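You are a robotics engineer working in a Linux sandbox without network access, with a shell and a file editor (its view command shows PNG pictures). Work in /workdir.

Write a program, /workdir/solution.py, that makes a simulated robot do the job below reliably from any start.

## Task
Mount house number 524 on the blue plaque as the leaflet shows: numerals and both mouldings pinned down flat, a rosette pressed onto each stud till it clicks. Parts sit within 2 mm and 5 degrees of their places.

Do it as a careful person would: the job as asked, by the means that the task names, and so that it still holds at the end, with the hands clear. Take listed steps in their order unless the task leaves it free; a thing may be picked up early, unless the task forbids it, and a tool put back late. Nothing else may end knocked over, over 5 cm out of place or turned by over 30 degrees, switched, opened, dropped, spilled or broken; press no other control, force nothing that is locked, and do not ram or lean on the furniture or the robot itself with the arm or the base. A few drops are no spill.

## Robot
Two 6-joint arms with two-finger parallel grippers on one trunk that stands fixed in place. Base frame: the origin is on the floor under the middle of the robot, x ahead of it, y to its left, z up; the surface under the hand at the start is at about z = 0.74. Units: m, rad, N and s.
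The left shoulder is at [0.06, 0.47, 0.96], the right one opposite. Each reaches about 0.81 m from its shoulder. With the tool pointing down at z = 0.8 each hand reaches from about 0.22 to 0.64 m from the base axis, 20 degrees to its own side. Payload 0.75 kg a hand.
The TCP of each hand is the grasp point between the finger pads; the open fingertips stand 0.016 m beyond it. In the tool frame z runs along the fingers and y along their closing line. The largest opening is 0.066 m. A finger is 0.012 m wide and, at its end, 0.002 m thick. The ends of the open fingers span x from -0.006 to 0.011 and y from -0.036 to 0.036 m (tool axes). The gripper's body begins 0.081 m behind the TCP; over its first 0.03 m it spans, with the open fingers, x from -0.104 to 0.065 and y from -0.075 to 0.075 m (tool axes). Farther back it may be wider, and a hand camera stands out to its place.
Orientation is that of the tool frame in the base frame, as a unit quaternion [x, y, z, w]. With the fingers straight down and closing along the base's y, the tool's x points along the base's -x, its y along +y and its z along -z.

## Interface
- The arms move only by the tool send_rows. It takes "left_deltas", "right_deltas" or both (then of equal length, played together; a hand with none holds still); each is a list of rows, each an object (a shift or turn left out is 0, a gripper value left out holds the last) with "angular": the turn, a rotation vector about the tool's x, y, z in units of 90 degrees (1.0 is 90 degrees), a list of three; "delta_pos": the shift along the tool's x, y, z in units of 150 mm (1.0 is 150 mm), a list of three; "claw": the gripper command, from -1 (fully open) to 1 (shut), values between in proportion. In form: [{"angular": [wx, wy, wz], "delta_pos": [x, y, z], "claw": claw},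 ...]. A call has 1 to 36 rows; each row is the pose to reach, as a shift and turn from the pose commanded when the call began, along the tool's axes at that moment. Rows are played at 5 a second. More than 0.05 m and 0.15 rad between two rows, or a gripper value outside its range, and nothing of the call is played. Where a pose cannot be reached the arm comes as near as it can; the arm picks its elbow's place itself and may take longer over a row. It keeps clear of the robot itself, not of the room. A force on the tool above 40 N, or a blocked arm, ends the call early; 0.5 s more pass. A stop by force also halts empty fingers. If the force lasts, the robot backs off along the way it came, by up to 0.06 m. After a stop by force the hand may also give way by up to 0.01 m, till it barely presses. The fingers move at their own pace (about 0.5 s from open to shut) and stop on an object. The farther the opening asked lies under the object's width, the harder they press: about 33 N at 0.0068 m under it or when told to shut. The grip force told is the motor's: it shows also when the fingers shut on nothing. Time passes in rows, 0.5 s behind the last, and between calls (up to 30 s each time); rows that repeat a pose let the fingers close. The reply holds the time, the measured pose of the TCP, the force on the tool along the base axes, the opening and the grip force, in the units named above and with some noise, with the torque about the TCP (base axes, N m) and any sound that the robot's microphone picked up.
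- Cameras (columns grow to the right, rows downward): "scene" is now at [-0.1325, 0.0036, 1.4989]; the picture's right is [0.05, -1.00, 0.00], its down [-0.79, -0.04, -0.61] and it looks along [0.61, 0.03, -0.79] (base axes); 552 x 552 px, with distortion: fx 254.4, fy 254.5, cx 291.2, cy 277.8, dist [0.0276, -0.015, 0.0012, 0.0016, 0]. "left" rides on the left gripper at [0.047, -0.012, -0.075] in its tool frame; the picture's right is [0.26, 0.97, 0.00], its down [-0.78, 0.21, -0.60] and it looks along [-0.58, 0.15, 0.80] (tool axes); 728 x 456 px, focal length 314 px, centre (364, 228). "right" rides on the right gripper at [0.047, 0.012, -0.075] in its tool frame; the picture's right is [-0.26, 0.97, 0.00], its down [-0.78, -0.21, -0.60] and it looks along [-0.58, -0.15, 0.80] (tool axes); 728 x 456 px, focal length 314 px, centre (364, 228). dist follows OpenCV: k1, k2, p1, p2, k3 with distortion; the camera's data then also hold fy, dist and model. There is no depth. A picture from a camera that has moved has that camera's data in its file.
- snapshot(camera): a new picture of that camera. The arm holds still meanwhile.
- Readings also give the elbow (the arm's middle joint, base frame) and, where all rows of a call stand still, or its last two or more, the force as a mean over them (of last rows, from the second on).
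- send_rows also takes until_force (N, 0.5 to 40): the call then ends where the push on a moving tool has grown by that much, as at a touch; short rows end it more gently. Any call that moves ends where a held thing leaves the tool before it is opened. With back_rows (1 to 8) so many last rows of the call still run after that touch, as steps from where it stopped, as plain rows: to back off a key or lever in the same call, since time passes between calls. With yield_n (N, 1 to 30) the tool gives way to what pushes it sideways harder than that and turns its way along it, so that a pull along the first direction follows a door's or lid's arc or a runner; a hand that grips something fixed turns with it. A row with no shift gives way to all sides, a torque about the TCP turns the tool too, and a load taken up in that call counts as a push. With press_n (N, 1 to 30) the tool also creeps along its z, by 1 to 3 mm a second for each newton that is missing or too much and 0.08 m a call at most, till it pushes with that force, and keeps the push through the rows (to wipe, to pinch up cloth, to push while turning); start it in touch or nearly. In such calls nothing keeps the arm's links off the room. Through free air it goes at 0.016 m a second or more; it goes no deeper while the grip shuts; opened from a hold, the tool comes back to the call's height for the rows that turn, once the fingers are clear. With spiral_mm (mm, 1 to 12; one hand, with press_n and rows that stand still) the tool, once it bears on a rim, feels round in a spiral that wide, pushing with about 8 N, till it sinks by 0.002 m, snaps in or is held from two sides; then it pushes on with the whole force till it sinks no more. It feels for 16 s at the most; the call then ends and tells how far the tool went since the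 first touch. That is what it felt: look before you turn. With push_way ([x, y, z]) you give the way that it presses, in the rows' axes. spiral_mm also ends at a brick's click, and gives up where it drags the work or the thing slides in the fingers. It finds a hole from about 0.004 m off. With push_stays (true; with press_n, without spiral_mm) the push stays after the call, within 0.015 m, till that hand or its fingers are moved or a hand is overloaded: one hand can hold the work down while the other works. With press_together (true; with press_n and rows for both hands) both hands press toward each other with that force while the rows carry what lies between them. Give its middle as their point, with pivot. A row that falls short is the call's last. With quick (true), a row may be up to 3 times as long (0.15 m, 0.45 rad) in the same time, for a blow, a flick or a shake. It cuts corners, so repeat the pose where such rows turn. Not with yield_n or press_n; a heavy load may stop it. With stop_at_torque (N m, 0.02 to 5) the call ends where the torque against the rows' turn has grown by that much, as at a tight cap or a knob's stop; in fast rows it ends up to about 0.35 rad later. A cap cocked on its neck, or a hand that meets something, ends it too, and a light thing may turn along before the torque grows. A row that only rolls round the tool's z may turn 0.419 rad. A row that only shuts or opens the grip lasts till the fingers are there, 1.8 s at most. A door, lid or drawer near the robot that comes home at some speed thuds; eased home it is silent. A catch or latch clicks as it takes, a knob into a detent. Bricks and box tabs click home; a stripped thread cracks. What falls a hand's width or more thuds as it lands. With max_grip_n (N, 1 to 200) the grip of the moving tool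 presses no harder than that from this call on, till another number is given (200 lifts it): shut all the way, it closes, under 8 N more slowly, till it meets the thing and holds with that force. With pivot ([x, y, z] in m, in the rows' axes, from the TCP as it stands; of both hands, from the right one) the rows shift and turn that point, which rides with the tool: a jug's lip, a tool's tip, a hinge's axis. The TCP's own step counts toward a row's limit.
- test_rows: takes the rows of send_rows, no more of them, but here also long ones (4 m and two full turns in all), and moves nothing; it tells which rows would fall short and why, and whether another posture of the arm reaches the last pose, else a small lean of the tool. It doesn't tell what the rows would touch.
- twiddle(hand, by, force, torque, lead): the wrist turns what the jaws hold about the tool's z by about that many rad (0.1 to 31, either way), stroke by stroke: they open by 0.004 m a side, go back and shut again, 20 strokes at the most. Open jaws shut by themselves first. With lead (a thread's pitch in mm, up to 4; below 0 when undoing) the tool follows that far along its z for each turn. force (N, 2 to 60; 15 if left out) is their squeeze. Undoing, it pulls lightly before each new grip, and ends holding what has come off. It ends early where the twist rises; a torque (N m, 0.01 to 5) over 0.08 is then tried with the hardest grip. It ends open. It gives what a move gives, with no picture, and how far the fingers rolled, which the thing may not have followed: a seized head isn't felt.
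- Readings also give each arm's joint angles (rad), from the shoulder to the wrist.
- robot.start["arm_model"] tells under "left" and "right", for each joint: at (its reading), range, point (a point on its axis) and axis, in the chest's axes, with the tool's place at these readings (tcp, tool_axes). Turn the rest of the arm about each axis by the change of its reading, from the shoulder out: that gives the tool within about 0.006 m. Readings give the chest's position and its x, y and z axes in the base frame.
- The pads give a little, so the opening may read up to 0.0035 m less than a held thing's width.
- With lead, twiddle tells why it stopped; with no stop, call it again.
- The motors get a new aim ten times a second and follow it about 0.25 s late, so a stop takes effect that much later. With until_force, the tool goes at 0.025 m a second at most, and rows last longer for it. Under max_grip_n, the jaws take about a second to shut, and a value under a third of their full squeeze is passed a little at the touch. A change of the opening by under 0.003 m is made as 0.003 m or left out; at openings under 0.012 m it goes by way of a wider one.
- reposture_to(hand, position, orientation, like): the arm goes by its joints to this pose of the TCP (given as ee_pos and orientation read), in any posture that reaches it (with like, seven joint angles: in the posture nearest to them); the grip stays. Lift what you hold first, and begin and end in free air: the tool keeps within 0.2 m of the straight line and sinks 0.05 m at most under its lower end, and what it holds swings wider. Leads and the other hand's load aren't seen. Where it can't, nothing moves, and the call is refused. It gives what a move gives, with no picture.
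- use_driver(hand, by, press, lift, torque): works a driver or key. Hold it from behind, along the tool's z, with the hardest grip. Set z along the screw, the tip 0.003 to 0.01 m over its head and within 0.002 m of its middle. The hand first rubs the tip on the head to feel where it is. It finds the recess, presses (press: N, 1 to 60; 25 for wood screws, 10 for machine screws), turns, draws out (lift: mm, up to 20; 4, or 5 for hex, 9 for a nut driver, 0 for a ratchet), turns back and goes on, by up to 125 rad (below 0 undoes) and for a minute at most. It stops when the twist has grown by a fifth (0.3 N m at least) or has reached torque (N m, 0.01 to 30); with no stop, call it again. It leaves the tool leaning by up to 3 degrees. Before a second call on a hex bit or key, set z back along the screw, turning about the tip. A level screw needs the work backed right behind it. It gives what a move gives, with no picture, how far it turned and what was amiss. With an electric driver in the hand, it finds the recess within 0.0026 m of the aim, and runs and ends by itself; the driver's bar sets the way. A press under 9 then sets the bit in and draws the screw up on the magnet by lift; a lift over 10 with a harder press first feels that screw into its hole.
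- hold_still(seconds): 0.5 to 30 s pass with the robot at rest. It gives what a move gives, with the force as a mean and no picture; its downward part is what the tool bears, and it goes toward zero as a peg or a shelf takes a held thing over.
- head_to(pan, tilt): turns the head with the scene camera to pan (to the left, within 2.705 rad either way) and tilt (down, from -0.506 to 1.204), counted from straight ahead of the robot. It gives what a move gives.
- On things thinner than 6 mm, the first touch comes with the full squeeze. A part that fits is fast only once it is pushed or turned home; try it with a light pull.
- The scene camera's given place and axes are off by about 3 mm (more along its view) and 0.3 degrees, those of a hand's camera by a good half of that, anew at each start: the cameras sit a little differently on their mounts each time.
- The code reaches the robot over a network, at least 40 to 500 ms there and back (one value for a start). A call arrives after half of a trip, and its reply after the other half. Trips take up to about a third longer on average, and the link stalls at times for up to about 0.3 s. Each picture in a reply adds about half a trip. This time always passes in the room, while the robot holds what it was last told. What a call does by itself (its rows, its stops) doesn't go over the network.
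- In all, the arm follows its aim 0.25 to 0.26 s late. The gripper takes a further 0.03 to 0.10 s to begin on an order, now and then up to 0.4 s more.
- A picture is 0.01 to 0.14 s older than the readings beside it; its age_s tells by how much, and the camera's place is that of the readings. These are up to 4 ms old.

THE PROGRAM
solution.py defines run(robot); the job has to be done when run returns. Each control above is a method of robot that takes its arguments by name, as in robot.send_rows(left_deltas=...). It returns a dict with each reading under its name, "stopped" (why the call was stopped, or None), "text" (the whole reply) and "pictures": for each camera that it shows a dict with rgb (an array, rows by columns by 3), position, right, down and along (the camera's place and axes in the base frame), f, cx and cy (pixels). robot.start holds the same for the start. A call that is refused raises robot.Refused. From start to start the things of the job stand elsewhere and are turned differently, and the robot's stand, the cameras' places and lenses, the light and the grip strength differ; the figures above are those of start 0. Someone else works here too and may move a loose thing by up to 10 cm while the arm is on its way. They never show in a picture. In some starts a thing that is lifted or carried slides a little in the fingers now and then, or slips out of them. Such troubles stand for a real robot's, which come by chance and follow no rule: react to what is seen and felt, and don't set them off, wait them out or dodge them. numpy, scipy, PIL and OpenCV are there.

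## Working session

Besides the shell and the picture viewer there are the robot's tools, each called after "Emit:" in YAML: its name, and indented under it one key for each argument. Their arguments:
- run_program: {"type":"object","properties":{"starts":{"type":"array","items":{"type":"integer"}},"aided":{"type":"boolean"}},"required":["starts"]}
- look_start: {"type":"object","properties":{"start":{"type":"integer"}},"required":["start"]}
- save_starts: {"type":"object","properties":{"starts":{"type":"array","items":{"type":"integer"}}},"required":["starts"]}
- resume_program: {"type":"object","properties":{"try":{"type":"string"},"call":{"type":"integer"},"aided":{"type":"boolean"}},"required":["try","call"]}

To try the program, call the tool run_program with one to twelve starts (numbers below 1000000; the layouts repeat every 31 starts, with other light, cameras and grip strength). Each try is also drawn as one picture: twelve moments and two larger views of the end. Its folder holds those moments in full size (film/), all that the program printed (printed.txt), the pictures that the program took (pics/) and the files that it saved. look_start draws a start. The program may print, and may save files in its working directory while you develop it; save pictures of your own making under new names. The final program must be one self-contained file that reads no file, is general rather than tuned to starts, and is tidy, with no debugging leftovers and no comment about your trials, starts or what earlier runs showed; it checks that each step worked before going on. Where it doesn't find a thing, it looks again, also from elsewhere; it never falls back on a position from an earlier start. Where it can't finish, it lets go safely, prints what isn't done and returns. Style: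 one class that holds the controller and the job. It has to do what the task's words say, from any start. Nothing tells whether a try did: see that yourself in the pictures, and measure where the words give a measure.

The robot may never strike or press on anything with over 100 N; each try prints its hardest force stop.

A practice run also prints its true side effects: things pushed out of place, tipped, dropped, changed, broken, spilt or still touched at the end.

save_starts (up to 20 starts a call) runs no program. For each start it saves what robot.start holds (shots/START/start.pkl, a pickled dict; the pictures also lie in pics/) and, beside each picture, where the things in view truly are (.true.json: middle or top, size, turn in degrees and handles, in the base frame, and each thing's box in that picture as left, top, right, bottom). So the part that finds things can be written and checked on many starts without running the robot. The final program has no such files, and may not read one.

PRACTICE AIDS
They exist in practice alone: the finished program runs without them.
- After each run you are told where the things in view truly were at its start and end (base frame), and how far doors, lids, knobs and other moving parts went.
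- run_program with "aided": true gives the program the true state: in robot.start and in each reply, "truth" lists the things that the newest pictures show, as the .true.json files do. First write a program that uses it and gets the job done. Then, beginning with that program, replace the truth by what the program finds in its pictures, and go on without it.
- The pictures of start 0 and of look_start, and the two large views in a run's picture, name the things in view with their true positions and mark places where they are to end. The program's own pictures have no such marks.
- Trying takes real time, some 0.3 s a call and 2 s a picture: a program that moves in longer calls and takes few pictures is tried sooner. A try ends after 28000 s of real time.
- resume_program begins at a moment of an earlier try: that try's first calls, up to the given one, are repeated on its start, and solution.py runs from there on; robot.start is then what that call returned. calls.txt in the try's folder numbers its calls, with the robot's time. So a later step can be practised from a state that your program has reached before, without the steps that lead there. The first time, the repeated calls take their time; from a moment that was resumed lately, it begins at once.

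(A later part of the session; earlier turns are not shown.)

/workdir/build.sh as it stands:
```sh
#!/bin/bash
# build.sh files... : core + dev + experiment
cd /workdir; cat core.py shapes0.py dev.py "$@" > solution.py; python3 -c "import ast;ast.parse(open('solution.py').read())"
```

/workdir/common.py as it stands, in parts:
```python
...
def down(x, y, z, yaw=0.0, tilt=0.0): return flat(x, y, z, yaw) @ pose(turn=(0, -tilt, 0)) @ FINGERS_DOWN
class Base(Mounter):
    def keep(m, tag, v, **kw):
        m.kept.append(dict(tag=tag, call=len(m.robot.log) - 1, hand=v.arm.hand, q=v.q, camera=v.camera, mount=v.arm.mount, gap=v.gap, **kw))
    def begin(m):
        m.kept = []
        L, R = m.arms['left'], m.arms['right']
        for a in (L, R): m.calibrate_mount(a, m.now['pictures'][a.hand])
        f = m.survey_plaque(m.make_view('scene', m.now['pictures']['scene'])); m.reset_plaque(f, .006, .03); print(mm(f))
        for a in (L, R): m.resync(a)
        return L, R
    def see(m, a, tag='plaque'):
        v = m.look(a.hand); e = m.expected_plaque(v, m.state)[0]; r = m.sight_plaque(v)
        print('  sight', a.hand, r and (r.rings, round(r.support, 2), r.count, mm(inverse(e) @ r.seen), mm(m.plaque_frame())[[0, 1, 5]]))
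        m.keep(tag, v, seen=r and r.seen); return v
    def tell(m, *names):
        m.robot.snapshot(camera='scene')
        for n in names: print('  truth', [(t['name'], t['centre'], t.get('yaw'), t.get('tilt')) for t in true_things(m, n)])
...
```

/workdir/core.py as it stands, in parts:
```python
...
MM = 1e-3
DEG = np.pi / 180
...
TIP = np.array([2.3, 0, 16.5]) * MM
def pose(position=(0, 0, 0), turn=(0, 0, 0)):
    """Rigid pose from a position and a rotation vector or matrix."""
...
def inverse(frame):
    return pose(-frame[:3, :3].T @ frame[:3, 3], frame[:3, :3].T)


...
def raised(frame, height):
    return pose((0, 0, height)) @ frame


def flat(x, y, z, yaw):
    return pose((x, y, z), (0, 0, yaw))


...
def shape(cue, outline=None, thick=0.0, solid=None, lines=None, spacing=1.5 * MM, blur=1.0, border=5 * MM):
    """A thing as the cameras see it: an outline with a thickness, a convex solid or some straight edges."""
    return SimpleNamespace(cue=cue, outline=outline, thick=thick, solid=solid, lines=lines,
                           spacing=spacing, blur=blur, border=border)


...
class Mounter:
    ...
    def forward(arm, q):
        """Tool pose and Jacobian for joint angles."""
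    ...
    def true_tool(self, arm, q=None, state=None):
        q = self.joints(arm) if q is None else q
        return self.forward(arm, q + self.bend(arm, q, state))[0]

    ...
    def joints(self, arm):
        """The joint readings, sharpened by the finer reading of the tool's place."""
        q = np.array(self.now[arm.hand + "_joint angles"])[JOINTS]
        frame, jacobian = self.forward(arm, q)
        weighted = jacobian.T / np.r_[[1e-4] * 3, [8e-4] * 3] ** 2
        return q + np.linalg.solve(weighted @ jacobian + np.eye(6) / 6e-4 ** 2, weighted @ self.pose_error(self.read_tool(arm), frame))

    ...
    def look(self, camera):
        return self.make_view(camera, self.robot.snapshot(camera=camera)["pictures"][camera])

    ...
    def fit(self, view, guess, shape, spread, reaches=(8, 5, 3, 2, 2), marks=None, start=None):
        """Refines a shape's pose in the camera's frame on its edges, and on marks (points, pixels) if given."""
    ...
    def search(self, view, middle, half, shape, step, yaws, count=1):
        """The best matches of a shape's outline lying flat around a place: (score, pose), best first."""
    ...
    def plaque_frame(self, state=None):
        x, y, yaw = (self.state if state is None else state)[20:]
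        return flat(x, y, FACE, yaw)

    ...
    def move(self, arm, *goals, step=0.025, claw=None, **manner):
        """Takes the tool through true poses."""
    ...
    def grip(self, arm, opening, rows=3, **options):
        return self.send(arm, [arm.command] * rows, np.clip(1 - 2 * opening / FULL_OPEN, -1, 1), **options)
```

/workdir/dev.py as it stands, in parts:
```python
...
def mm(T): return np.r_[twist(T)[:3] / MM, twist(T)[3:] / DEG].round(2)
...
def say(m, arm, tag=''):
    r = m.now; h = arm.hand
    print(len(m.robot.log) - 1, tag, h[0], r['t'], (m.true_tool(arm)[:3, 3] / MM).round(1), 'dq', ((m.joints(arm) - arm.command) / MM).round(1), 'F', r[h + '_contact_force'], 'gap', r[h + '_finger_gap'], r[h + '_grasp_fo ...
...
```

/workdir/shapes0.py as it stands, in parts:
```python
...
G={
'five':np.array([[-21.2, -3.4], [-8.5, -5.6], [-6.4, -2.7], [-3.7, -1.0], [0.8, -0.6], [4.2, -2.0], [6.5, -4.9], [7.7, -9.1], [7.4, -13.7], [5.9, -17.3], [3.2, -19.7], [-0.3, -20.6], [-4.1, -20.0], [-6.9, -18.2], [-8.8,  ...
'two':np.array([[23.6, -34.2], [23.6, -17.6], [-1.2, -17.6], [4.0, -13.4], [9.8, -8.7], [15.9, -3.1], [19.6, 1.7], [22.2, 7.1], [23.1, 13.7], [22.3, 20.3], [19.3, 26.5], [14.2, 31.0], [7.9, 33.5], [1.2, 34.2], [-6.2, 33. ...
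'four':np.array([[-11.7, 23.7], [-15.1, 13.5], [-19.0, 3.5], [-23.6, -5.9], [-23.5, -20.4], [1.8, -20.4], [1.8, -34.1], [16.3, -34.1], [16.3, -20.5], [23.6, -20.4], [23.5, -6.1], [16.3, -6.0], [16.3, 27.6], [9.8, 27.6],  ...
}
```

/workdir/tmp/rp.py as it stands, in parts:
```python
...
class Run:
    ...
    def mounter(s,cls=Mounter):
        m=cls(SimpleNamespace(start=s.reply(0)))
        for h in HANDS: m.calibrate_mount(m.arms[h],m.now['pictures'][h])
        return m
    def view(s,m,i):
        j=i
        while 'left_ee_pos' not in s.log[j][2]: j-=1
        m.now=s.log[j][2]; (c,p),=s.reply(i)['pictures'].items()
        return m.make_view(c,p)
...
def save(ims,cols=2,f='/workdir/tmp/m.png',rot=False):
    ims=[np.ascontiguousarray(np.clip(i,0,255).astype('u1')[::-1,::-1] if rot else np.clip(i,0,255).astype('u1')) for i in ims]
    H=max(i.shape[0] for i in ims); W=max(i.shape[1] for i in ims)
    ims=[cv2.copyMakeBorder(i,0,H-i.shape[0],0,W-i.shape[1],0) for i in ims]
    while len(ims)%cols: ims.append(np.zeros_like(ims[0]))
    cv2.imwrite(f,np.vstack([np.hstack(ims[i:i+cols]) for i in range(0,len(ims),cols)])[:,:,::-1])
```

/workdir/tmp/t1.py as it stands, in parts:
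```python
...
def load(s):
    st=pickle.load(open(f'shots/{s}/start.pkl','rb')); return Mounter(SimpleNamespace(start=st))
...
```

View /workdir/tmp/m.png

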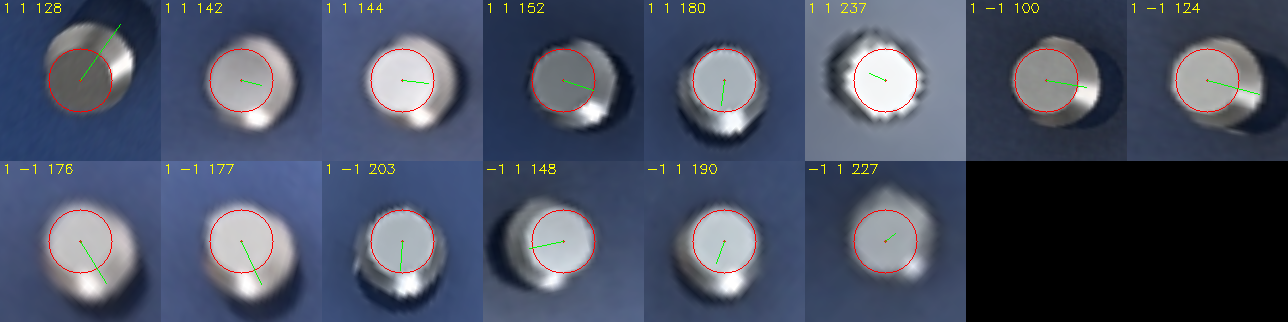

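```bash
cd /workdir && cat >> common.py <<'E'
def bar(L=230,W=12,H=10,c=1.5): return np.array([(x*L/2,y*(W/2-cc),z) for x in(-1,1) for y in(-1,1) for cc,z in((c,0),(0,-c),(0,-H))])*MM
def cap():
    a=np.arange(24)*np.pi/12
    return np.array([(rr*np.cos(t),rr*np.sin(t),z) for rr,z in((9.9,-12),(9.9,-3.4),(8,-1.06),(4,-.4)) for t in a]+[(0,0,0)])*MM
BAR=shape(goldness,np.array([(-115,-6),(115,-6),(115,6),(-115,6)])*MM,solid=bar(),spacing=2e-3)
CAP=shape(goldness,np.c_[np.cos(np.arange(24)*np.pi/12),np.sin(np.arange(24)*np.pi/12)]*.0105,solid=cap(),spacing=1e-3)
E
cat > expH.py <<'E'
class Ex(Base):
    def go(m):
        L, R = m.begin()
        m.move(L, down(.4, .35, .95))
        for g in [down(.40, -.1, .9), down(.44, -.13, .85, 1.0), down(.44, -.15, .82, .6, 0), down(.42, -.12, .84, -.6, 0)]:
            m.move(R, g); m.see(R)
        def where(tag, P, held): say(m, R, tag); print('    part', mm(inverse(m.plaque_frame() @ P) @ m.true_tool(R) @ held))
        def refit(v, held, sh, sp):
            r = m.fit(v, inverse(R.mount) @ held, sh, sp, (12, 8, 5, 3, 2, 2)); print('held', round(r.support, 2), r.count, mm(inverse(held) @ R.mount @ r.seen)); return R.mount @ r.seen
        m.move(R, down(.47, -.38, .95)); v = m.look('right'); m.keep('tray', v)
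        bars = m.search(v, (.57, -.36, .761), (.2, .2), BAR, 2 * MM, np.arange(-90, 90, 2) * DEG, 6); print([(round(s, 2), mm(T)[[0, 1, 5]]) for s, T in bars])
        caps = m.search(v, (.57, -.36, .75), (.2, .2), CAP, 1.5 * MM, [0], 5); print([(round(s, 2), mm(T)[[0, 1]]) for s, T in caps])
        T = raised(bars[0][1], .004); r = m.fit(v, inverse(v.camera) @ T, BAR, [.006, .004, .001, .003, .003, .02]); T = v.camera @ r.seen; print(r.support, mm(T))
        local = down(0, 0, -.007) @ pose(-TIP)
        m.move(R, raised(T @ local, .08)); v = m.look('right'); m.keep('bar', v); r = m.fit(v, inverse(v.camera) @ T, BAR, [.004, .004, .001, .003, .003, .02]); T = v.camera @ r.seen; print(r.support, mm(T))
        m.move(R, raised(T @ local, .02)); v = m.look('right'); m.keep('bar', v); r = m.fit(v, inverse(v.camera) @ T, BAR, [.002, .002, .001, .003, .003, .02]); T = v.camera @ r.seen; print(r.support, mm(T))
        m.grip(R, .035); g = T @ local; m.move(R, g, step=.003, ease=2, learn=.4); m.grip(R, 0, 4); say(m, R, 'grip'); held = inverse(m.true_tool(R)) @ T
        m.move(R, raised(g, .015), step=.005); m.move(R, raised(g, .05)); v = m.look('right'); m.keep('heldbar', v); held = refit(v, held, BAR, [.001, .001, .001, .02, .03, .02])
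        P = pose((0, .051, .0108)) @ flat(0, 0, 0, np.pi)
        def goal(h): return m.plaque_frame() @ raised(P, h) @ inverse(held)
        m.move(R, goal(.05), goal(.024)); v = m.see(R, 'heldbar'); held = refit(v, held, BAR, [.001, .001, .001, .02, .03, .02])
        for h in (.019, .014, .009, .005, .001, -.003):
            m.move(R, goal(h), step=.002, ease=2, learn=.6 * (h > .01)); where(h, P, held)
            if h in (.014, .001): v = m.see(R, 'heldbar'); refit(v, held, BAR, [.001, .001, .001, .02, .03, .02])
        m.grip(R, .03); m.move(R, goal(.04), step=.006); m.grip(R, .066); m.see(R, 'mountedbar'); m.tell('gold moulding', 'blue house plaque')
        for stud, cap in zip(((.14, .046), (.14, -.046)), sorted(caps[:4], key=lambda c: c[1][0, 3])):
            T = raised(cap[1], .006); local = down(0, 0, -.0085) @ pose(-TIP)
            m.move(R, raised(goal(.05), .03), raised(T @ local, .08), raised(T @ local, .03)); v = m.look('right'); m.keep('cap', v)
            r = m.fit(v, inverse(v.camera) @ T, CAP, [.005, .005, .001, .003, .003, .003], (14, 10, 8, 5, 3, 2, 2)); T = v.camera @ r.seen; print(r.support, mm(T))
            m.grip(R, .04); g = T @ local; m.move(R, raised(g, .015), step=.005); m.move(R, g, step=.003, ease=2, learn=.4); m.grip(R, 0, 4); say(m, R, 'grip'); held = inverse(m.true_tool(R)) @ T
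            m.move(R, raised(g, .015), step=.005); m.move(R, raised(g, .06)); v = m.look('right'); m.keep('heldcap', v); held = refit(v, held, CAP, [.002, .002, .002, .01, .02, .003])
            P = pose((*stud, .012)) @ flat(0, 0, 0, np.pi + .3)
            m.move(R, goal(.05), goal(.02)); v = m.see(R, 'heldcap')
            for h in (.015, .010, .006, .003, 0, -.003, -.006, -.010):
                m.move(R, goal(h), step=.002, ease=2, learn=.6 * (h > .007)); where(h, P, held)
                if h in (.010, -.010): v = m.see(R, 'heldcap'); refit(v, held, CAP, [.002, .002, .002, .01, .02, .003])
            m.move(R, goal(.001), step=.003); m.grip(R, .04); m.move(R, goal(.03), step=.006); m.grip(R, .066); m.see(R, 'mountedcap'); m.tell('gold rosette')
E
./build.sh common.py expH.py
```

```text
(no output)
```

Emit:
run_program:
  starts: [20]
  aided: true

```text
start 20: the program ran to its end; ended at 130 s after 92 calls; force stops 0; side effects: none; picture: runs/021_start20/film.png
truly, at the start (base frame, m): blue house plaque middle [0.446, -0.101, 0.752], turned 174.0 degrees; numeral five middle [0.615, 0.22, 0.755], turned -77.0 degrees; numeral two middle [0.499, 0.231, 0.755], turned -77.0 degrees; numeral four middle [0.581, 0.372, 0.755], turned -77.0 degrees; gold moulding middle [0.579, -0.308, 0.755], turned 5.0 degrees; gold moulding middle [0.584, -0.363, 0.755], turned 5.0 degrees; gold rosette middle [0.504, -0.445, 0.75], turned 95.0 degrees; gold rosette middle [0.562, -0.44, 0.75], turned 95.0 degrees; gold rosette middle [0.619, -0.435, 0.75], turned 95.0 degrees; gold rosette middle [0.677, -0.43, 0.75], turned 95.0 degrees; trim tray middle [0.585, -0.378, 0.747], turned -85.0 degrees; orange t-shirt middle [0.497, -0.64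, 0.775], its own corners (two of the hem, then the upper outer ends) [[0.416, -0.635, 0.742], [0.492, -0.617, 0.741], [0.513, -0.738, 0.741], [0.436, -0.567, 0.743]], the middle of its top edge [0.589, -0.693, 0.742], 17% lying open; numeral three middle [0.481, 0.313, 0.755], turned -77.0 degrees; numeral tray middle [0.544, 0.284, 0.747], turned -77.0 degrees
truly, at the end (base frame, m): blue house plaque middle [0.445, -0.102, 0.752], turned 174.0 degrees; numeral five middle [0.615, 0.22, 0.755], turned -77.0 degrees; numeral two middle [0.499, 0.231, 0.755], turned -77.0 degrees; numeral four middle [0.581, 0.372, 0.755], turned -77.0 degrees; gold moulding middle [0.579, -0.308, 0.755], turned 5.0 degrees; gold moulding middle [0.442, -0.14, 0.765], turned -6.0 degrees; gold rosette middle [0.302, -0.122, 0.765], turned 110.0 degrees; gold rosette middle [0.312, -0.03, 0.765], turned 110.0 degrees; numeral three middle [0.481, 0.313, 0.755], turned -77.0 degrees; numeral tray middle [0.544, 0.284, 0.747], turned -77.0 degrees; numeral seven middle [0.598, 0.296, 0.755], turned -77.0 degrees; trim tray middle [0.585, -0.378, 0.747], turned -85.0 degrees
 dq [ -2.  -13.6   6.9  -0.6  10.7   4. ] F [-3.1, -6.8, 19.1] gap 0.0189 33.2  ['heard: snap']
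    part [ 2.04  1.19 -1.99  0.43 -0.58 -0.15]
  sight right (4, np.float64(0.45), 23, array([-0.66, -1.07,  0.12, -0.04, -0.03, -0.09]), array([440.73, -88.04, 173.62]))
held 0.98 47 [-1.22  0.05  3.21 -0.02  0.12 -0.  ]
  sight right (7, np.float64(0.83), 212, array([0.81, 1.38, 0.02, 0.02, 0.06, 0.12]), array([440.73, -87.96, 173.78]))
  truth [('gold rosette', [0.302, -0.122, 0.765], 110.0, 0), ('gold rosette', [0.561, -0.44, 0.75], 95.0, 0), ('gold rosette', [0.619, -0.435, 0.75], 95.0, 0)]
0.9888888888888889 [ 553.95 -440.89  755.22   -0.01   -0.      0.  ]
71 grip r 101.6 [ 556.6 -442.2  762.7] dq [-4.2  9.4  1.7 -0.1  1.8 -0.2] F [-4.2, -0.6, 4.8] gap 0.0189 33.2  
held 0.94 47 [-0.18 -1.18 -0.77 -0.01  0.01 -0.  ]
  sight right None
77 0.015 r 111.7 [309.7 -25.6 796.1] dq [ 5.5  3.   8.5 -6.   2.   2. ] F [-2.3, -2.2, 2.8] gap 0.0189 32.4  
    part [ 0.55  0.98 17.76  0.22 -0.33  0.21]
78 0.01 r 113.5 [309.4 -26.5 788.8] dq [ 4.4  4.2  2.  -2.9  2.7 -0.1] F [-0.1, 1.3, 4.3] gap 0.0189 33.2  
    part [ 0.07  0.2  10.57  0.11  0.04 -0.09]
  sight right None
held 0.9 45 [-0.42  0.19  1.09  0.01  0.01  0.  ]
80 0.006 r 115.3 [308.5 -26.6 784.2] dq [-1.2  2.8  6.   1.5 -0.7  5.3] F [1.3, 2.0, 2.2] gap 0.0189 32.8  
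    part [-0.85  0.21  5.91  0.04 -0.06 -0.19]
81 0.003 r 116.7 [308.3 -27.  782.9] dq [ 6.1 -0.1 16.1  0.5  5.4  1. ] F [-6.7, -11.0, 6.8] gap 0.0189 32.8  
    part [-1.17 -0.11  4.58 -0.04  0.06  0.16]
82 0 r 118.2 [308.8 -26.9 782. ] dq [ 5.5 -4.1 15.5  0.   8.4 -1.8] F [-7.8, -11.5, 8.7] gap 0.0189 32.8  
    part [-0.65 -0.12  3.76  0.01 -0.01  0.15]
83 -0.003 r 120.0 [309.3 -26.  779.5] dq [ 5.1 -3.7 13.1  0.5  7.3 -1.9] F [-6.4, -9.8, 10.2] gap 0.0189 32.6  
    part [ 0.11  0.64  1.2   0.17 -0.11  0.12]
84 -0.006 r 121.9 [309.5 -25.2 779.3] dq [ 5.5 -8.8  7.2  0.8  9.5 -1.8] F [-4.1, -5.2, 13.9] gap 0.0189 32.6  
    part [ 0.46  1.45  0.99  0.34 -0.24  0.13]
85 -0.01 r 124.1 [309.4 -25.7 777.3] dq [  4.8 -13.9   3.4   2.   12.7  -2.3] F [-7.1, -11.2, 17.9] gap 0.0189 33.1  ['heard: snap']
    part [ 0.28  1.02 -0.98  0.37 -0.18  0.08]
  sight right None
held 1.0 49 [-0.9   0.17  2.6  -0.03  0.18 -0.  ]
  sight right (6, np.float64(0.88), 187, array([ 0.61,  1.33,  0.17,  0.  ,  0.01, -0.  ]), array([440.23, -89.07, 174.01]))
  truth [('gold rosette', [0.302, -0.122, 0.765], 110.0, 0), ('gold rosette', [0.312, -0.03, 0.765], 110.0, 0)]
```

```bash
cd /workdir && tail -n +6 runs/021*/printed.txt | head -62 | cut -c1-260 | sed 's/np.float64//g; s/array//g'
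```

```text
[((0.77), ([ 582., -364.,    6.])), ((0.66), ([ 590., -308.,    6.])), ((0.58), ([ 530., -368.,    4.])), ((0.57), ([ 510., -370.,    4.])), ((0.54), ([ 484., -372.,    4.])), (np.float
[((0.85), ([ 499.5, -445.5])), ((0.78), ([ 556.5, -441. ])), ((0.74), ([ 613.5, -436.5])), ((0.69), ([ 670.5, -430.5])), ((0.58), ([ 429. , -556.5]))]
0.8156862745098039 [ 580.03 -363.73  765.07   -0.     -0.      4.98]
0.9766081871345029 [ 578.06 -364.71  763.37   -0.09    0.03    4.98]
0.8092485549132948 [ 578.95 -364.37  762.67   -0.12    0.04    4.89]
20 grip r 30.4 [ 581.2 -364.1  772.6] dq [ 0.7  8.6  2.3 -2.   3.7  1.9] F [-9.9, -2.3, 3.6] gap 0.0112 33.3  
held 0.98 107 [ 0.25  0.21 -0.64 -1.04 -0.32  0.08]
  sight right None
held 0.91 109 [ 0.   -0.35 -1.21 -1.41 -0.6   0.1 ]
26 0.019 r 38.3 [ 440.6 -136.3  800.1] dq [ 3.5 10.5 -6.5 -0.   6.3 -3.3] F [0.6, 1.4, 3.1] gap 0.0112 33.3  
    part [ 0.28  2.26 19.47  0.15 -0.01  0.37]
27 0.014 r 39.9 [ 440.4 -138.1  794.8] dq [ 1.8  8.3 -0.7  3.3  2.  -4.7] F [2.0, 1.5, 3.2] gap 0.0112 33.7  
    part [ 0.3   0.48 14.24  0.24 -0.02 -0.  ]
  sight right None
held 0.98 120 [-0.05 -0.12 -0.89 -0.82 -0.55  0.06]
29 0.009 r 41.7 [ 439.  -139.9  788.3] dq [-1.6  8.5  3.9 -0.1  3.  -0.6] F [-3.2, -2.6, 2.8] gap 0.0112 32.9  
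    part [-0.92 -1.55  7.75 -0.26  0.12 -0.12]
30 0.005 r 43.1 [ 440.6 -138.2  786. ] dq [ 0.4 11.   7.5 -3.1  9.8  5.2] F [-9.8, -9.0, 1.1] gap 0.0112 33.5  
    part [ 0.5   0.3   5.44 -0.18  0.03 -0.25]
31 0.001 r 44.6 [ 440.5 -138.1  783.4] dq [ 2.6  5.6 -2.3 -2.3  4.8  5.4] F [1.5, 1.8, 5.6] gap 0.0112 32.8  
    part [ 0.46  0.45  2.78  0.05 -0.14 -0.3 ]
  sight right None
held 0.95 121 [ 0.07 -0.09 -1.   -1.21  0.71 -0.11]
33 -0.003 r 46.4 [ 440.7 -138.1  782.6] dq [ 2.3 -1.  -1.7 -1.3  9.   5.1] F [-0.6, 0.4, 11.3] gap 0.0112 33.5  
    part [ 0.63  0.54  1.96  0.14 -0.2  -0.29]
  sight right (3, (0.99), 116, ([ 0.26,  0.22, -0.19,  0.05, -0.02,  0.02]), ([443.04, -87.19, 174.01]))
  truth [('gold moulding', [0.579, -0.308, 0.755], 5.0, 0), ('gold moulding', [0.442, -0.138, 0.765], -7.0, 2)]
  truth [('blue house plaque', [0.446, -0.101, 0.752], 174.0, 0)]
0.9555555555555556 [ 499.14 -446.51  755.55   -0.     -0.      0.  ]
44 grip r 62.5 [ 501.8 -446.7  763.4] dq [ 3.   5.9 13.4 -4.5  0.3  2.6] F [-7.1, -0.3, 4.5] gap 0.0189 33.5  
held 0.76 38 [ 1.08  0.01 -1.17  0.   -0.01 -0.  ]
  sight right (4, (0.69), 68, ([ 0.45, -1.96,  0.22, -0.08,  0.  , -0.01]), ([441.04, -88.05, 173.7 ]))
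50 0.015 r 71.6 [ 297.9 -118.2  794.8] dq [ 4.7  4.2 11.  -5.7 10.6  3. ] F [-4.7, -7.8, 1.9] gap 0.0189 33.7  
    part [-0.44  0.14 15.8  -0.24  0.02  0.13]
51 0.01 r 73.2 [ 297.5 -118.8  787.2] dq [ 4.7  6.1  2.8 -3.5  1.5  4.5] F [-0.5, 0.6, 4.5] gap 0.0189 32.9  
    part [-1.04 -0.33  8.2   0.02  0.03 -0.12]
  sight right (4, (0.63), 44, ([ 0.36, -0.24,  0.15, -0.08,  0.  ,  0.01]), ([440.64, -88.18, 173.71]))
held 1.0 50 [-0.43  0.13  1.14 -0.    0.11 -0.  ]
53 0.006 r 74.8 [ 299.6 -118.5  784.2] dq [ 1.2  8.4  9.9 -0.6  1.7  0.8] F [-4.4, -4.7, 4.0] gap 0.0189 33.1  
    part [ 1.57 -0.42  5.17  0.05 -0.09 -0.  ]
54 0.003 r 76.2 [ 299.3 -117.7  783.6] dq [-2.7  2.4 -0.6 -0.9  3.2 -2.9] F [0.6, 1.0, 6.8] gap 0.0189 32.9  
    part [ 1.43  0.52  4.58  0.2  -0.25 -0.08]
55 0 r 77.8 [ 298.9 -117.4  781. ] dq [-0.6  0.2  2.  -3.4 -0.1  4. ] F [0.9, 0.6, 6.8] gap 0.0189 33.1  
    part [ 1.1   0.92  1.97  0.25 -0.45 -0.04]
56 -0.003 r 79.4 [ 299.1 -117.5  780.2] dq [ 2.9 -4.   6.2 -2.5  7.3 -1. ] F [-3.9, -5.2, 9.7] gap 0.0189 32.9  
    part [ 1.3   0.7   1.13  0.33 -0.25  0.13]
57 -0.006 r 81.2 [ 299.  -117.   779.8] dq [ -2.3 -10.7   1.2   2.2   9.4  -4.9] F [-1.0, -4.0, 14.7] gap 0.0189 32.5  
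    part [ 1.3   1.28  0.73  0.49 -0.36 -0.06]
58 -0.01 r 83.4 [ 299.7 -117.   777.1] dq [ -2.  -13.6   6.9  -0.6  10.7   4. ] F [-3.1, -6.8, 19.1] gap 0.0189 33.2  ['heard: snap']
    part [ 2.04  1.19 -1.99  0.43 -0.58 -0.15]
  sight right (4, (0.45), 23, ([-0.66, -1.07,  0.12, -0.04, -0.03, -0.09]), ([440.73, -88.04, 173.62]))
held 0.98 47 [-1.22  0.05  3.21 -0.02  0.12 -0.  ]
  sight right (7, (0.83), 212, ([0.81, 1.38, 0.02, 0.02, 0.06, 0.12]), ([440.73, -87.96, 173.78]))
  truth [('gold rosette', [0.302, -0.122, 0.765], 110.0, 0), ('gold rosette', [0.561, -0.44, 0.75], 95.0, 0), ('gold rosette', [0.619, -0.435, 0.75], 95.0, 0)]
0.9888888888888889 [ 553.95 -440.89  755.22   -0.01   -0.      0.  ]
71 grip r 101.6 [ 556.6 -442.2  762.7] dq [-4.2  9.4  1.7 -0.1  1.8 -0.2] F [-4.2, -0.6, 4.8] gap 0.0189 33.2  
held 0.94 47 [-0.18 -1.18 -0.77 -0.01  0.01 -0.  ]
  sight right None
77 0.015 r 111.7 [309.7 -25.6 796.1] dq [ 5.5  3.   8.5 -6.   2.   2. ] F [-2.3, -2.2, 2.8] gap 0.0189 32.4  
    part [ 0.55  0.98 17.76  0.22 -0.33  0.21]
78 0.01 r 113.5 [309.4 -26.5 788.8] dq [ 4.4  4.2  2.  -2.9  2.7 -0.1] F [-0.1, 1.3, 4.3] gap 0.0189 33.2  
    part [ 0.07  0.2  10.57  0.11  0.04 -0.09]
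```

```bash
cd /workdir/tmp && python3 - <<'E'
from rp import *
r=Run(21); m=r.mounter()
print([(k['tag'],k['call']) for k in r.kept]); print(m.arms['right'].limits.round(2).tolist(), m.arms['right'].points.round(3).tolist())
ks=[k['call'] for k in r.kept if k['tag'] in('bar','heldbar','mountedbar','heldcap','mountedcap')]
save([r.view(m,i).rgb for i in (ks[0],ks[4],ks[6],ks[9],ks[11],ks[14])],2)
E
```

```text
[('plaque', 5), ('plaque', 7), ('plaque', 9), ('plaque', 11), ('tray', 13), ('bar', 15), ('bar', 17), ('heldbar', 23), ('heldbar', 25), ('heldbar', 28), ('heldbar', 32), ('mountedbar', 37), ('cap', 40), ('heldcap', 47), ('heldcap', 49), ('heldcap', 52), ('heldcap', 59), ('mountedcap', 64), ('cap', 67), ('heldcap', 74), ('heldcap', 76), ('heldcap', 79), ('heldcap', 86), ('mountedcap', 91)]
[[-3.05, 3.05], [-1.82, 1.22], [0.03, 3.11], [-3.05, 3.05], [-1.83, 2.2], [-3.05, 3.05]] [[0.06, -0.47, 0.912], [0.06, -0.47, 0.96], [0.147, -0.438, 1.252], [0.328, -0.369, 1.201], [0.418, -0.335, 1.176], [0.417, -0.336, 1.072]]
```

View /workdir/tmp/m.png

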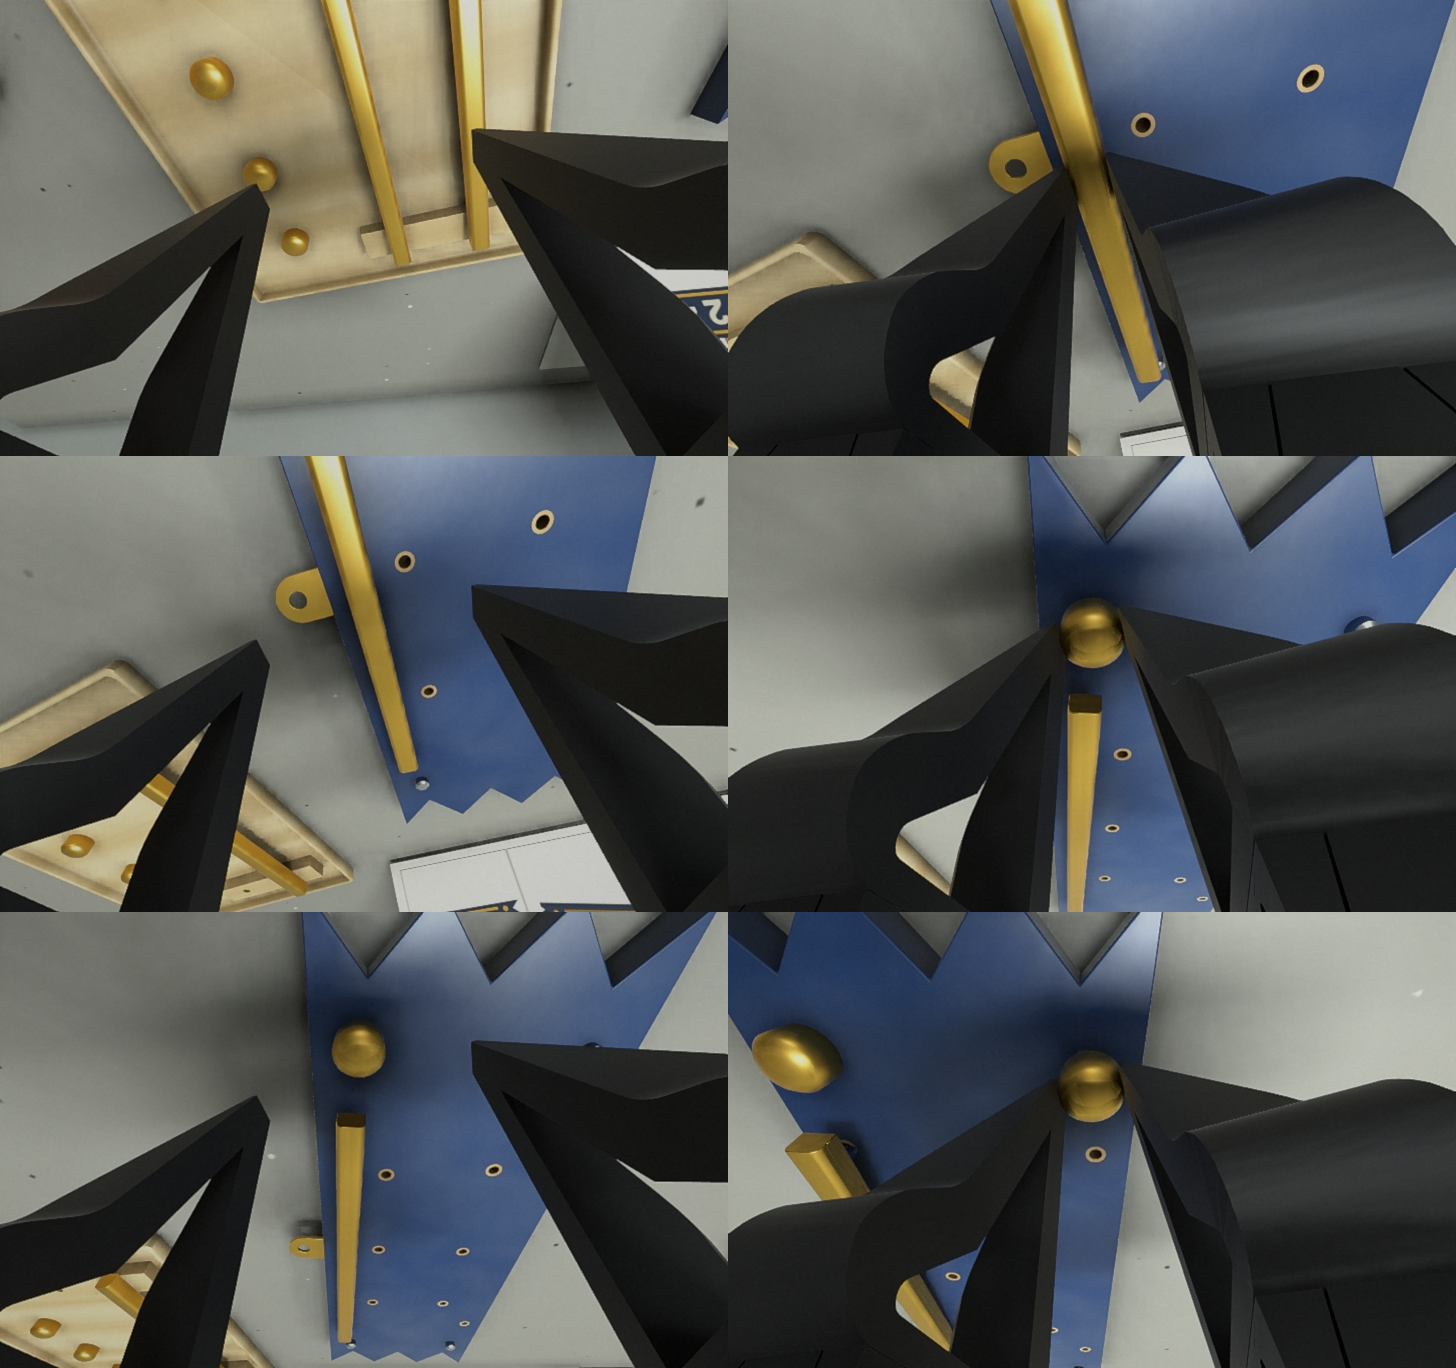

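```bash
cd /workdir/tmp && cat > k1.py <<'E'
from rp import *
for n,h in ((21,'right'),(20,'left'),(19,'left'),(17,'left')):
    r=Run(n); m=r.mounter(); a=m.arms[h]; X=[];Y=[];Z=[]
    for i,e in enumerate(r.log[:-1]):
        if e[0]!='send_rows' or h+'_deltas' not in e[1] or 'press_n' in e[1]: 
            if 'press_n' in e[1]: break
            continue
        if e[2]['stopped']: break
        m.now=e[2]; q=m.joints(a); cmd=r.log[i+1][3][h]
        if r.log[i+1][0]!='snapshot' and len(e[1][h+'_deltas'])>0:
            pass
        T,J=m.forward(a,q); w=np.r_[e[2][h+'_contact_force'],e[2][h+'_ft_torque']]
        # command after this call is logged with the next entry's "before" state
        X.append((q,i)); Y.append(J.T@w); Z.append(J[2])
    D=[]
    for (q,i) in X:
        D.append(q-r.log[i+1][3][h])
    D=np.array(D);Y=np.array(Y);Z=np.array(Z)
    print(n,len(D))
    for j in range(6):
        A=np.c_[D[:,j],np.ones(len(D)),Z[:,j]]; c=np.linalg.lstsq(A,Y[:,j],rcond=None)[0]
        print('  joint',j,'k',c.round(2),'res',(Y[:,j]-A@c).std().round(3),'dq range',np.percentile(D[:,j]*1e3,[5,50,95]).round(1))
E
python3 k1.py; grep -n "" /workdir/runs/021*/calls.txt | sed -n 1,3p; python3 -c "
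import pickle;l=pickle.load(open('/workdir/runs/021_start20/log.pkl','rb'));print(l[58][2]['text'])"
```

```text
21 62
  joint 0 k [44.67 -0.    0.  ] res 0.28 dq range [-3.3  0.9  5.5]
  joint 1 k [151.45  -1.03   2.77] res 1.127 dq range [-8.5  6.5 37.5]
  joint 2 k [170.84  -1.64  -2.62] res 1.275 dq range [-1.7  6.6 16.8]
  joint 3 k [ 9.91  0.04 -4.97] res 0.111 dq range [-3.9 -0.9  2.2]
  joint 4 k [132.24   1.14 124.45] res 0.907 dq range [-7.4  2.   9.7]
  joint 5 k [   0.27    0.01 8610.74] res 0.037 dq range [-5.6  0.7  5.6]
20 39
  joint 0 k [30.06  0.    0.  ] res 0.228 dq range [-4.1 -0.5  3.1]
  joint 1 k [179.17  -8.69 -10.76] res 1.638 dq range [-10.2   8.   38.7]
  joint 2 k [184.14  -9.05 -30.91] res 1.35 dq range [-6.8  4.  15.4]
  joint 3 k [-2.74  0.03 -4.37] res 0.078 dq range [-4.2 -0.1  3.5]
  joint 4 k [ 70.69  -0.25 -44.65] res 1.109 dq range [-6.3  3.4 16.2]
  joint 5 k [   2.41    0.   -673.08] res 0.027 dq range [-7.  -0.5  8. ]
19 37
  joint 0 k [47.46 -0.08  0.  ] res 0.252 dq range [-2.6 -0.   3.2]
  joint 1 k [187.03  -5.32  -5.15] res 1.402 dq range [-17.    8.3  36.9]
  joint 2 k [161.16  -9.32 -34.16] res 1.414 dq range [-2.1  5.5 17.1]
  joint 3 k [ -5.19   0.02 -15.7 ] res 0.107 dq range [-4.6 -0.9  3.5]
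  joint 4 k [113.45   0.68  73.08] res 0.912 dq range [-5.2  3.6 15.2]
  joint 5 k [  2.97   0.   479.03] res 0.025 dq range [-5.2  0.6  4.3]
17 8
  joint 0 k [38.49 -0.17  0.  ] res 0.394 dq range [-3.6 -0.1  3.9]
  joint 1 k [ 88.31 -49.88 -94.49] res 0.991 dq range [ 3.4  6.3 31.6]
  joint 2 k [172.54 -10.87 -33.5 ] res 1.924 dq range [ 1.8  6.1 20.3]
  joint 3 k [ -4.42   0.07 -10.01] res 0.063 dq range [-2.3  0.6  2.1]
  joint 4 k [ 117.72   -0.67 -935.38] res 1.826 dq range [-3.2  2.3  6.1]
  joint 5 k [   6.37    0.03 7921.66] res 0.025 dq range [-3.4 -1.   6. ]
1:1 0.9 s reposture_to
2:2 1.7 s reposture_to
3:3 5.5 s send_rows
t: 83.4
left_ee_pos: [0.399, 0.3501, 0.9545]
left_orientation: [-0.001, 1.0, -0.004, 0.007]
left_contact_force: [0.7, 0.0, -0.2]
left_ft_torque: [0.01, 0.03, 0.04]
left_finger_gap: 0.0661
left_grasp_force: 0.1
left_joint angles: [0.339, 0.051, 0.0, 1.869, 0.003, 1.208, 0.339]
left_elbow: [0.1301, 0.4452, 1.2572]
right_ee_pos: [0.3026, -0.1095, 0.7785]
right_orientation: [-0.072, 0.997, 0.012, 0.025]
right_contact_force: [-3.1, -6.8, 19.1]
right_ft_torque: [-0.42, 0.34, -0.05]
right_finger_gap: 0.0189
right_grasp_force: 33.2
right_joint angles: [0.99, 0.55, 0.0, 1.782, -0.037, 0.761, 0.871]
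right_elbow: [0.1739, -0.2971, 1.185]
right joints allow a turn about the tool's z of: [2.094, -3.84]
chest position: [-0.0001, -0.0002, 0.96]
chest axes: [[1.0, 0.0, 0.0003], [0.0, 1.0, 0.0001], [-0.0003, -0.0001, 1.0]]
head pan, tilt: [0.031, 0.829]
heard: snap
```

```bash
cd /workdir
grep -h " l \| r " runs/009*/printed.txt runs/010*/printed.txt | cut -c1-150 | head -24; cat shapes0.py | wc; python3 - <<'E'
from shapes0 import G
for k,v in G.items(): print(k,len(v),(v*1e3).round(1).tolist())
E
```

```text
14  l 19.9 [517.5 209.2 767.1] dq [-0.8 17.2 16.  -1.7 -4.5 -1.9] F [-3.8, 3.0, -0.7] gap 0.0661 0.0  
16  l 21.9 [517.3 209.3 767.4] dq [-1.2 17.2 15.3 -0.4 -3.2  2. ] F [-3.1, 1.8, -0.4] gap 0.0562 32.7  
18  l 24.3 [483.6 196.7 766.1] dq [-17.9  23.1   5.9  -7.7   0.1  12.6] F [10.3, -3.0, 2.8] gap 0.0448 32.2  
20  l 27.0 [444.2 176.9 766.3] dq [-19.9  23.1   3.1  -7.1   6.7  21.4] F [7.6, -2.4, -1.2] gap 0.0439 28.5  
22  l 29.7 [403.8 156.5 766. ] dq [-20.8  18.5  11.9  -2.5  -2.3  27.7] F [0.8, 2.3, -0.1] gap 0.0436 27.5  
24  l 32.1 [364.2 137.1 766. ] dq [ -2.   22.9   1.7  -2.7   4.8 -14.6] F [5.9, -4.2, -0.5] gap 0.0428 32.0  
26  l 33.7 [349.2 129.7 766.5] dq [ -48.6   25.9   -7.2    2.6   12.1 -173.5] F [-1.0, -0.5, 0.1] gap 0.0 28.1 stopped in row 3 (left hand): the held 
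28  l 36.6 [326.  108.8 766.3] dq [ -57.7   17.    11.8   -4.9   -3.5 -165.8] F [7.6, -7.4, 0.8] gap 0.0 27.7  
30  l 39.5 [296.7  83.4 766.2] dq [ -47.    -3.4   54.8   -1.   -16.6 -167.3] F [-4.1, 6.5, 1.4] gap 0.0 27.0  
      6     208    1524
five 39 [[-21.2, -3.4], [-8.5, -5.6], [-6.4, -2.7], [-3.7, -1.0], [0.8, -0.6], [4.2, -2.0], [6.5, -4.9], [7.7, -9.1], [7.4, -13.7], [5.9, -17.3], [3.2, -19.7], [-0.3, -20.6], [-4.1, -20.0], [-6.9, -18.2], [-8.8, -15.1], [-9.5, -11.2], [-23.7, -11.2], [-22.8, -18.7], [-19.8, -25.3], [-14.4, -30.5], [-7.4, -33.3], [1.4, -34.1], [8.2, -33.2], [14.7, -30.0], [19.7, -24.7], [22.7, -18.4], [23.7, -11.2], [23.0, -3.4], [20.6, 2.9], [16.3, 8.1], [10.7, 11.1], [4.7, 12.0], [-0.5, 11.4], [-4.8, 9.6], [-7.4, 7.6], [-6.7, 17.4], [19.5, 17.5], [19.5, 34.0], [-18.8, 34.1]]
two 37 [[23.6, -34.2], [23.6, -17.6], [-1.2, -17.6], [4.0, -13.4], [9.8, -8.7], [15.9, -3.1], [19.6, 1.7], [22.2, 7.1], [23.1, 13.7], [22.3, 20.3], [19.3, 26.5], [14.2, 31.0], [7.9, 33.5], [1.2, 34.2], [-6.2, 33.6], [-12.8, 31.3], [-18.0, 27.4], [-21.7, 21.6], [-23.3, 15.3], [-23.4, 9.1], [-8.5, 9.2], [-8.4, 13.5], [-7.0, 17.0], [-4.6, 19.4], [-0.9, 20.3], [2.9, 19.7], [5.3, 17.6], [6.7, 14.3], [5.9, 10.1], [3.3, 6.5], [-2.3, 0.8], [-9.6, -6.0], [-16.6, -13.0], [-20.4, -18.0], [-22.6, -22.4], [-23.5, -27.1], [-23.6, -34.2]]
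four 25 [[-11.7, 23.7], [-15.1, 13.5], [-19.0, 3.5], [-23.6, -5.9], [-23.5, -20.4], [1.8, -20.4], [1.8, -34.1], [16.3, -34.1], [16.3, -20.5], [23.6, -20.4], [23.5, -6.1], [16.3, -6.0], [16.3, 27.6], [9.8, 27.6], [8.1, 22.0], [5.2, 14.8], [1.8, 7.7], [1.7, -5.9], [-12.9, -6.0], [-6.3, 4.0], [-1.4, 13.0], [2.3, 21.2], [4.7, 27.9], [6.1, 34.1], [-9.0, 34.0]]
```

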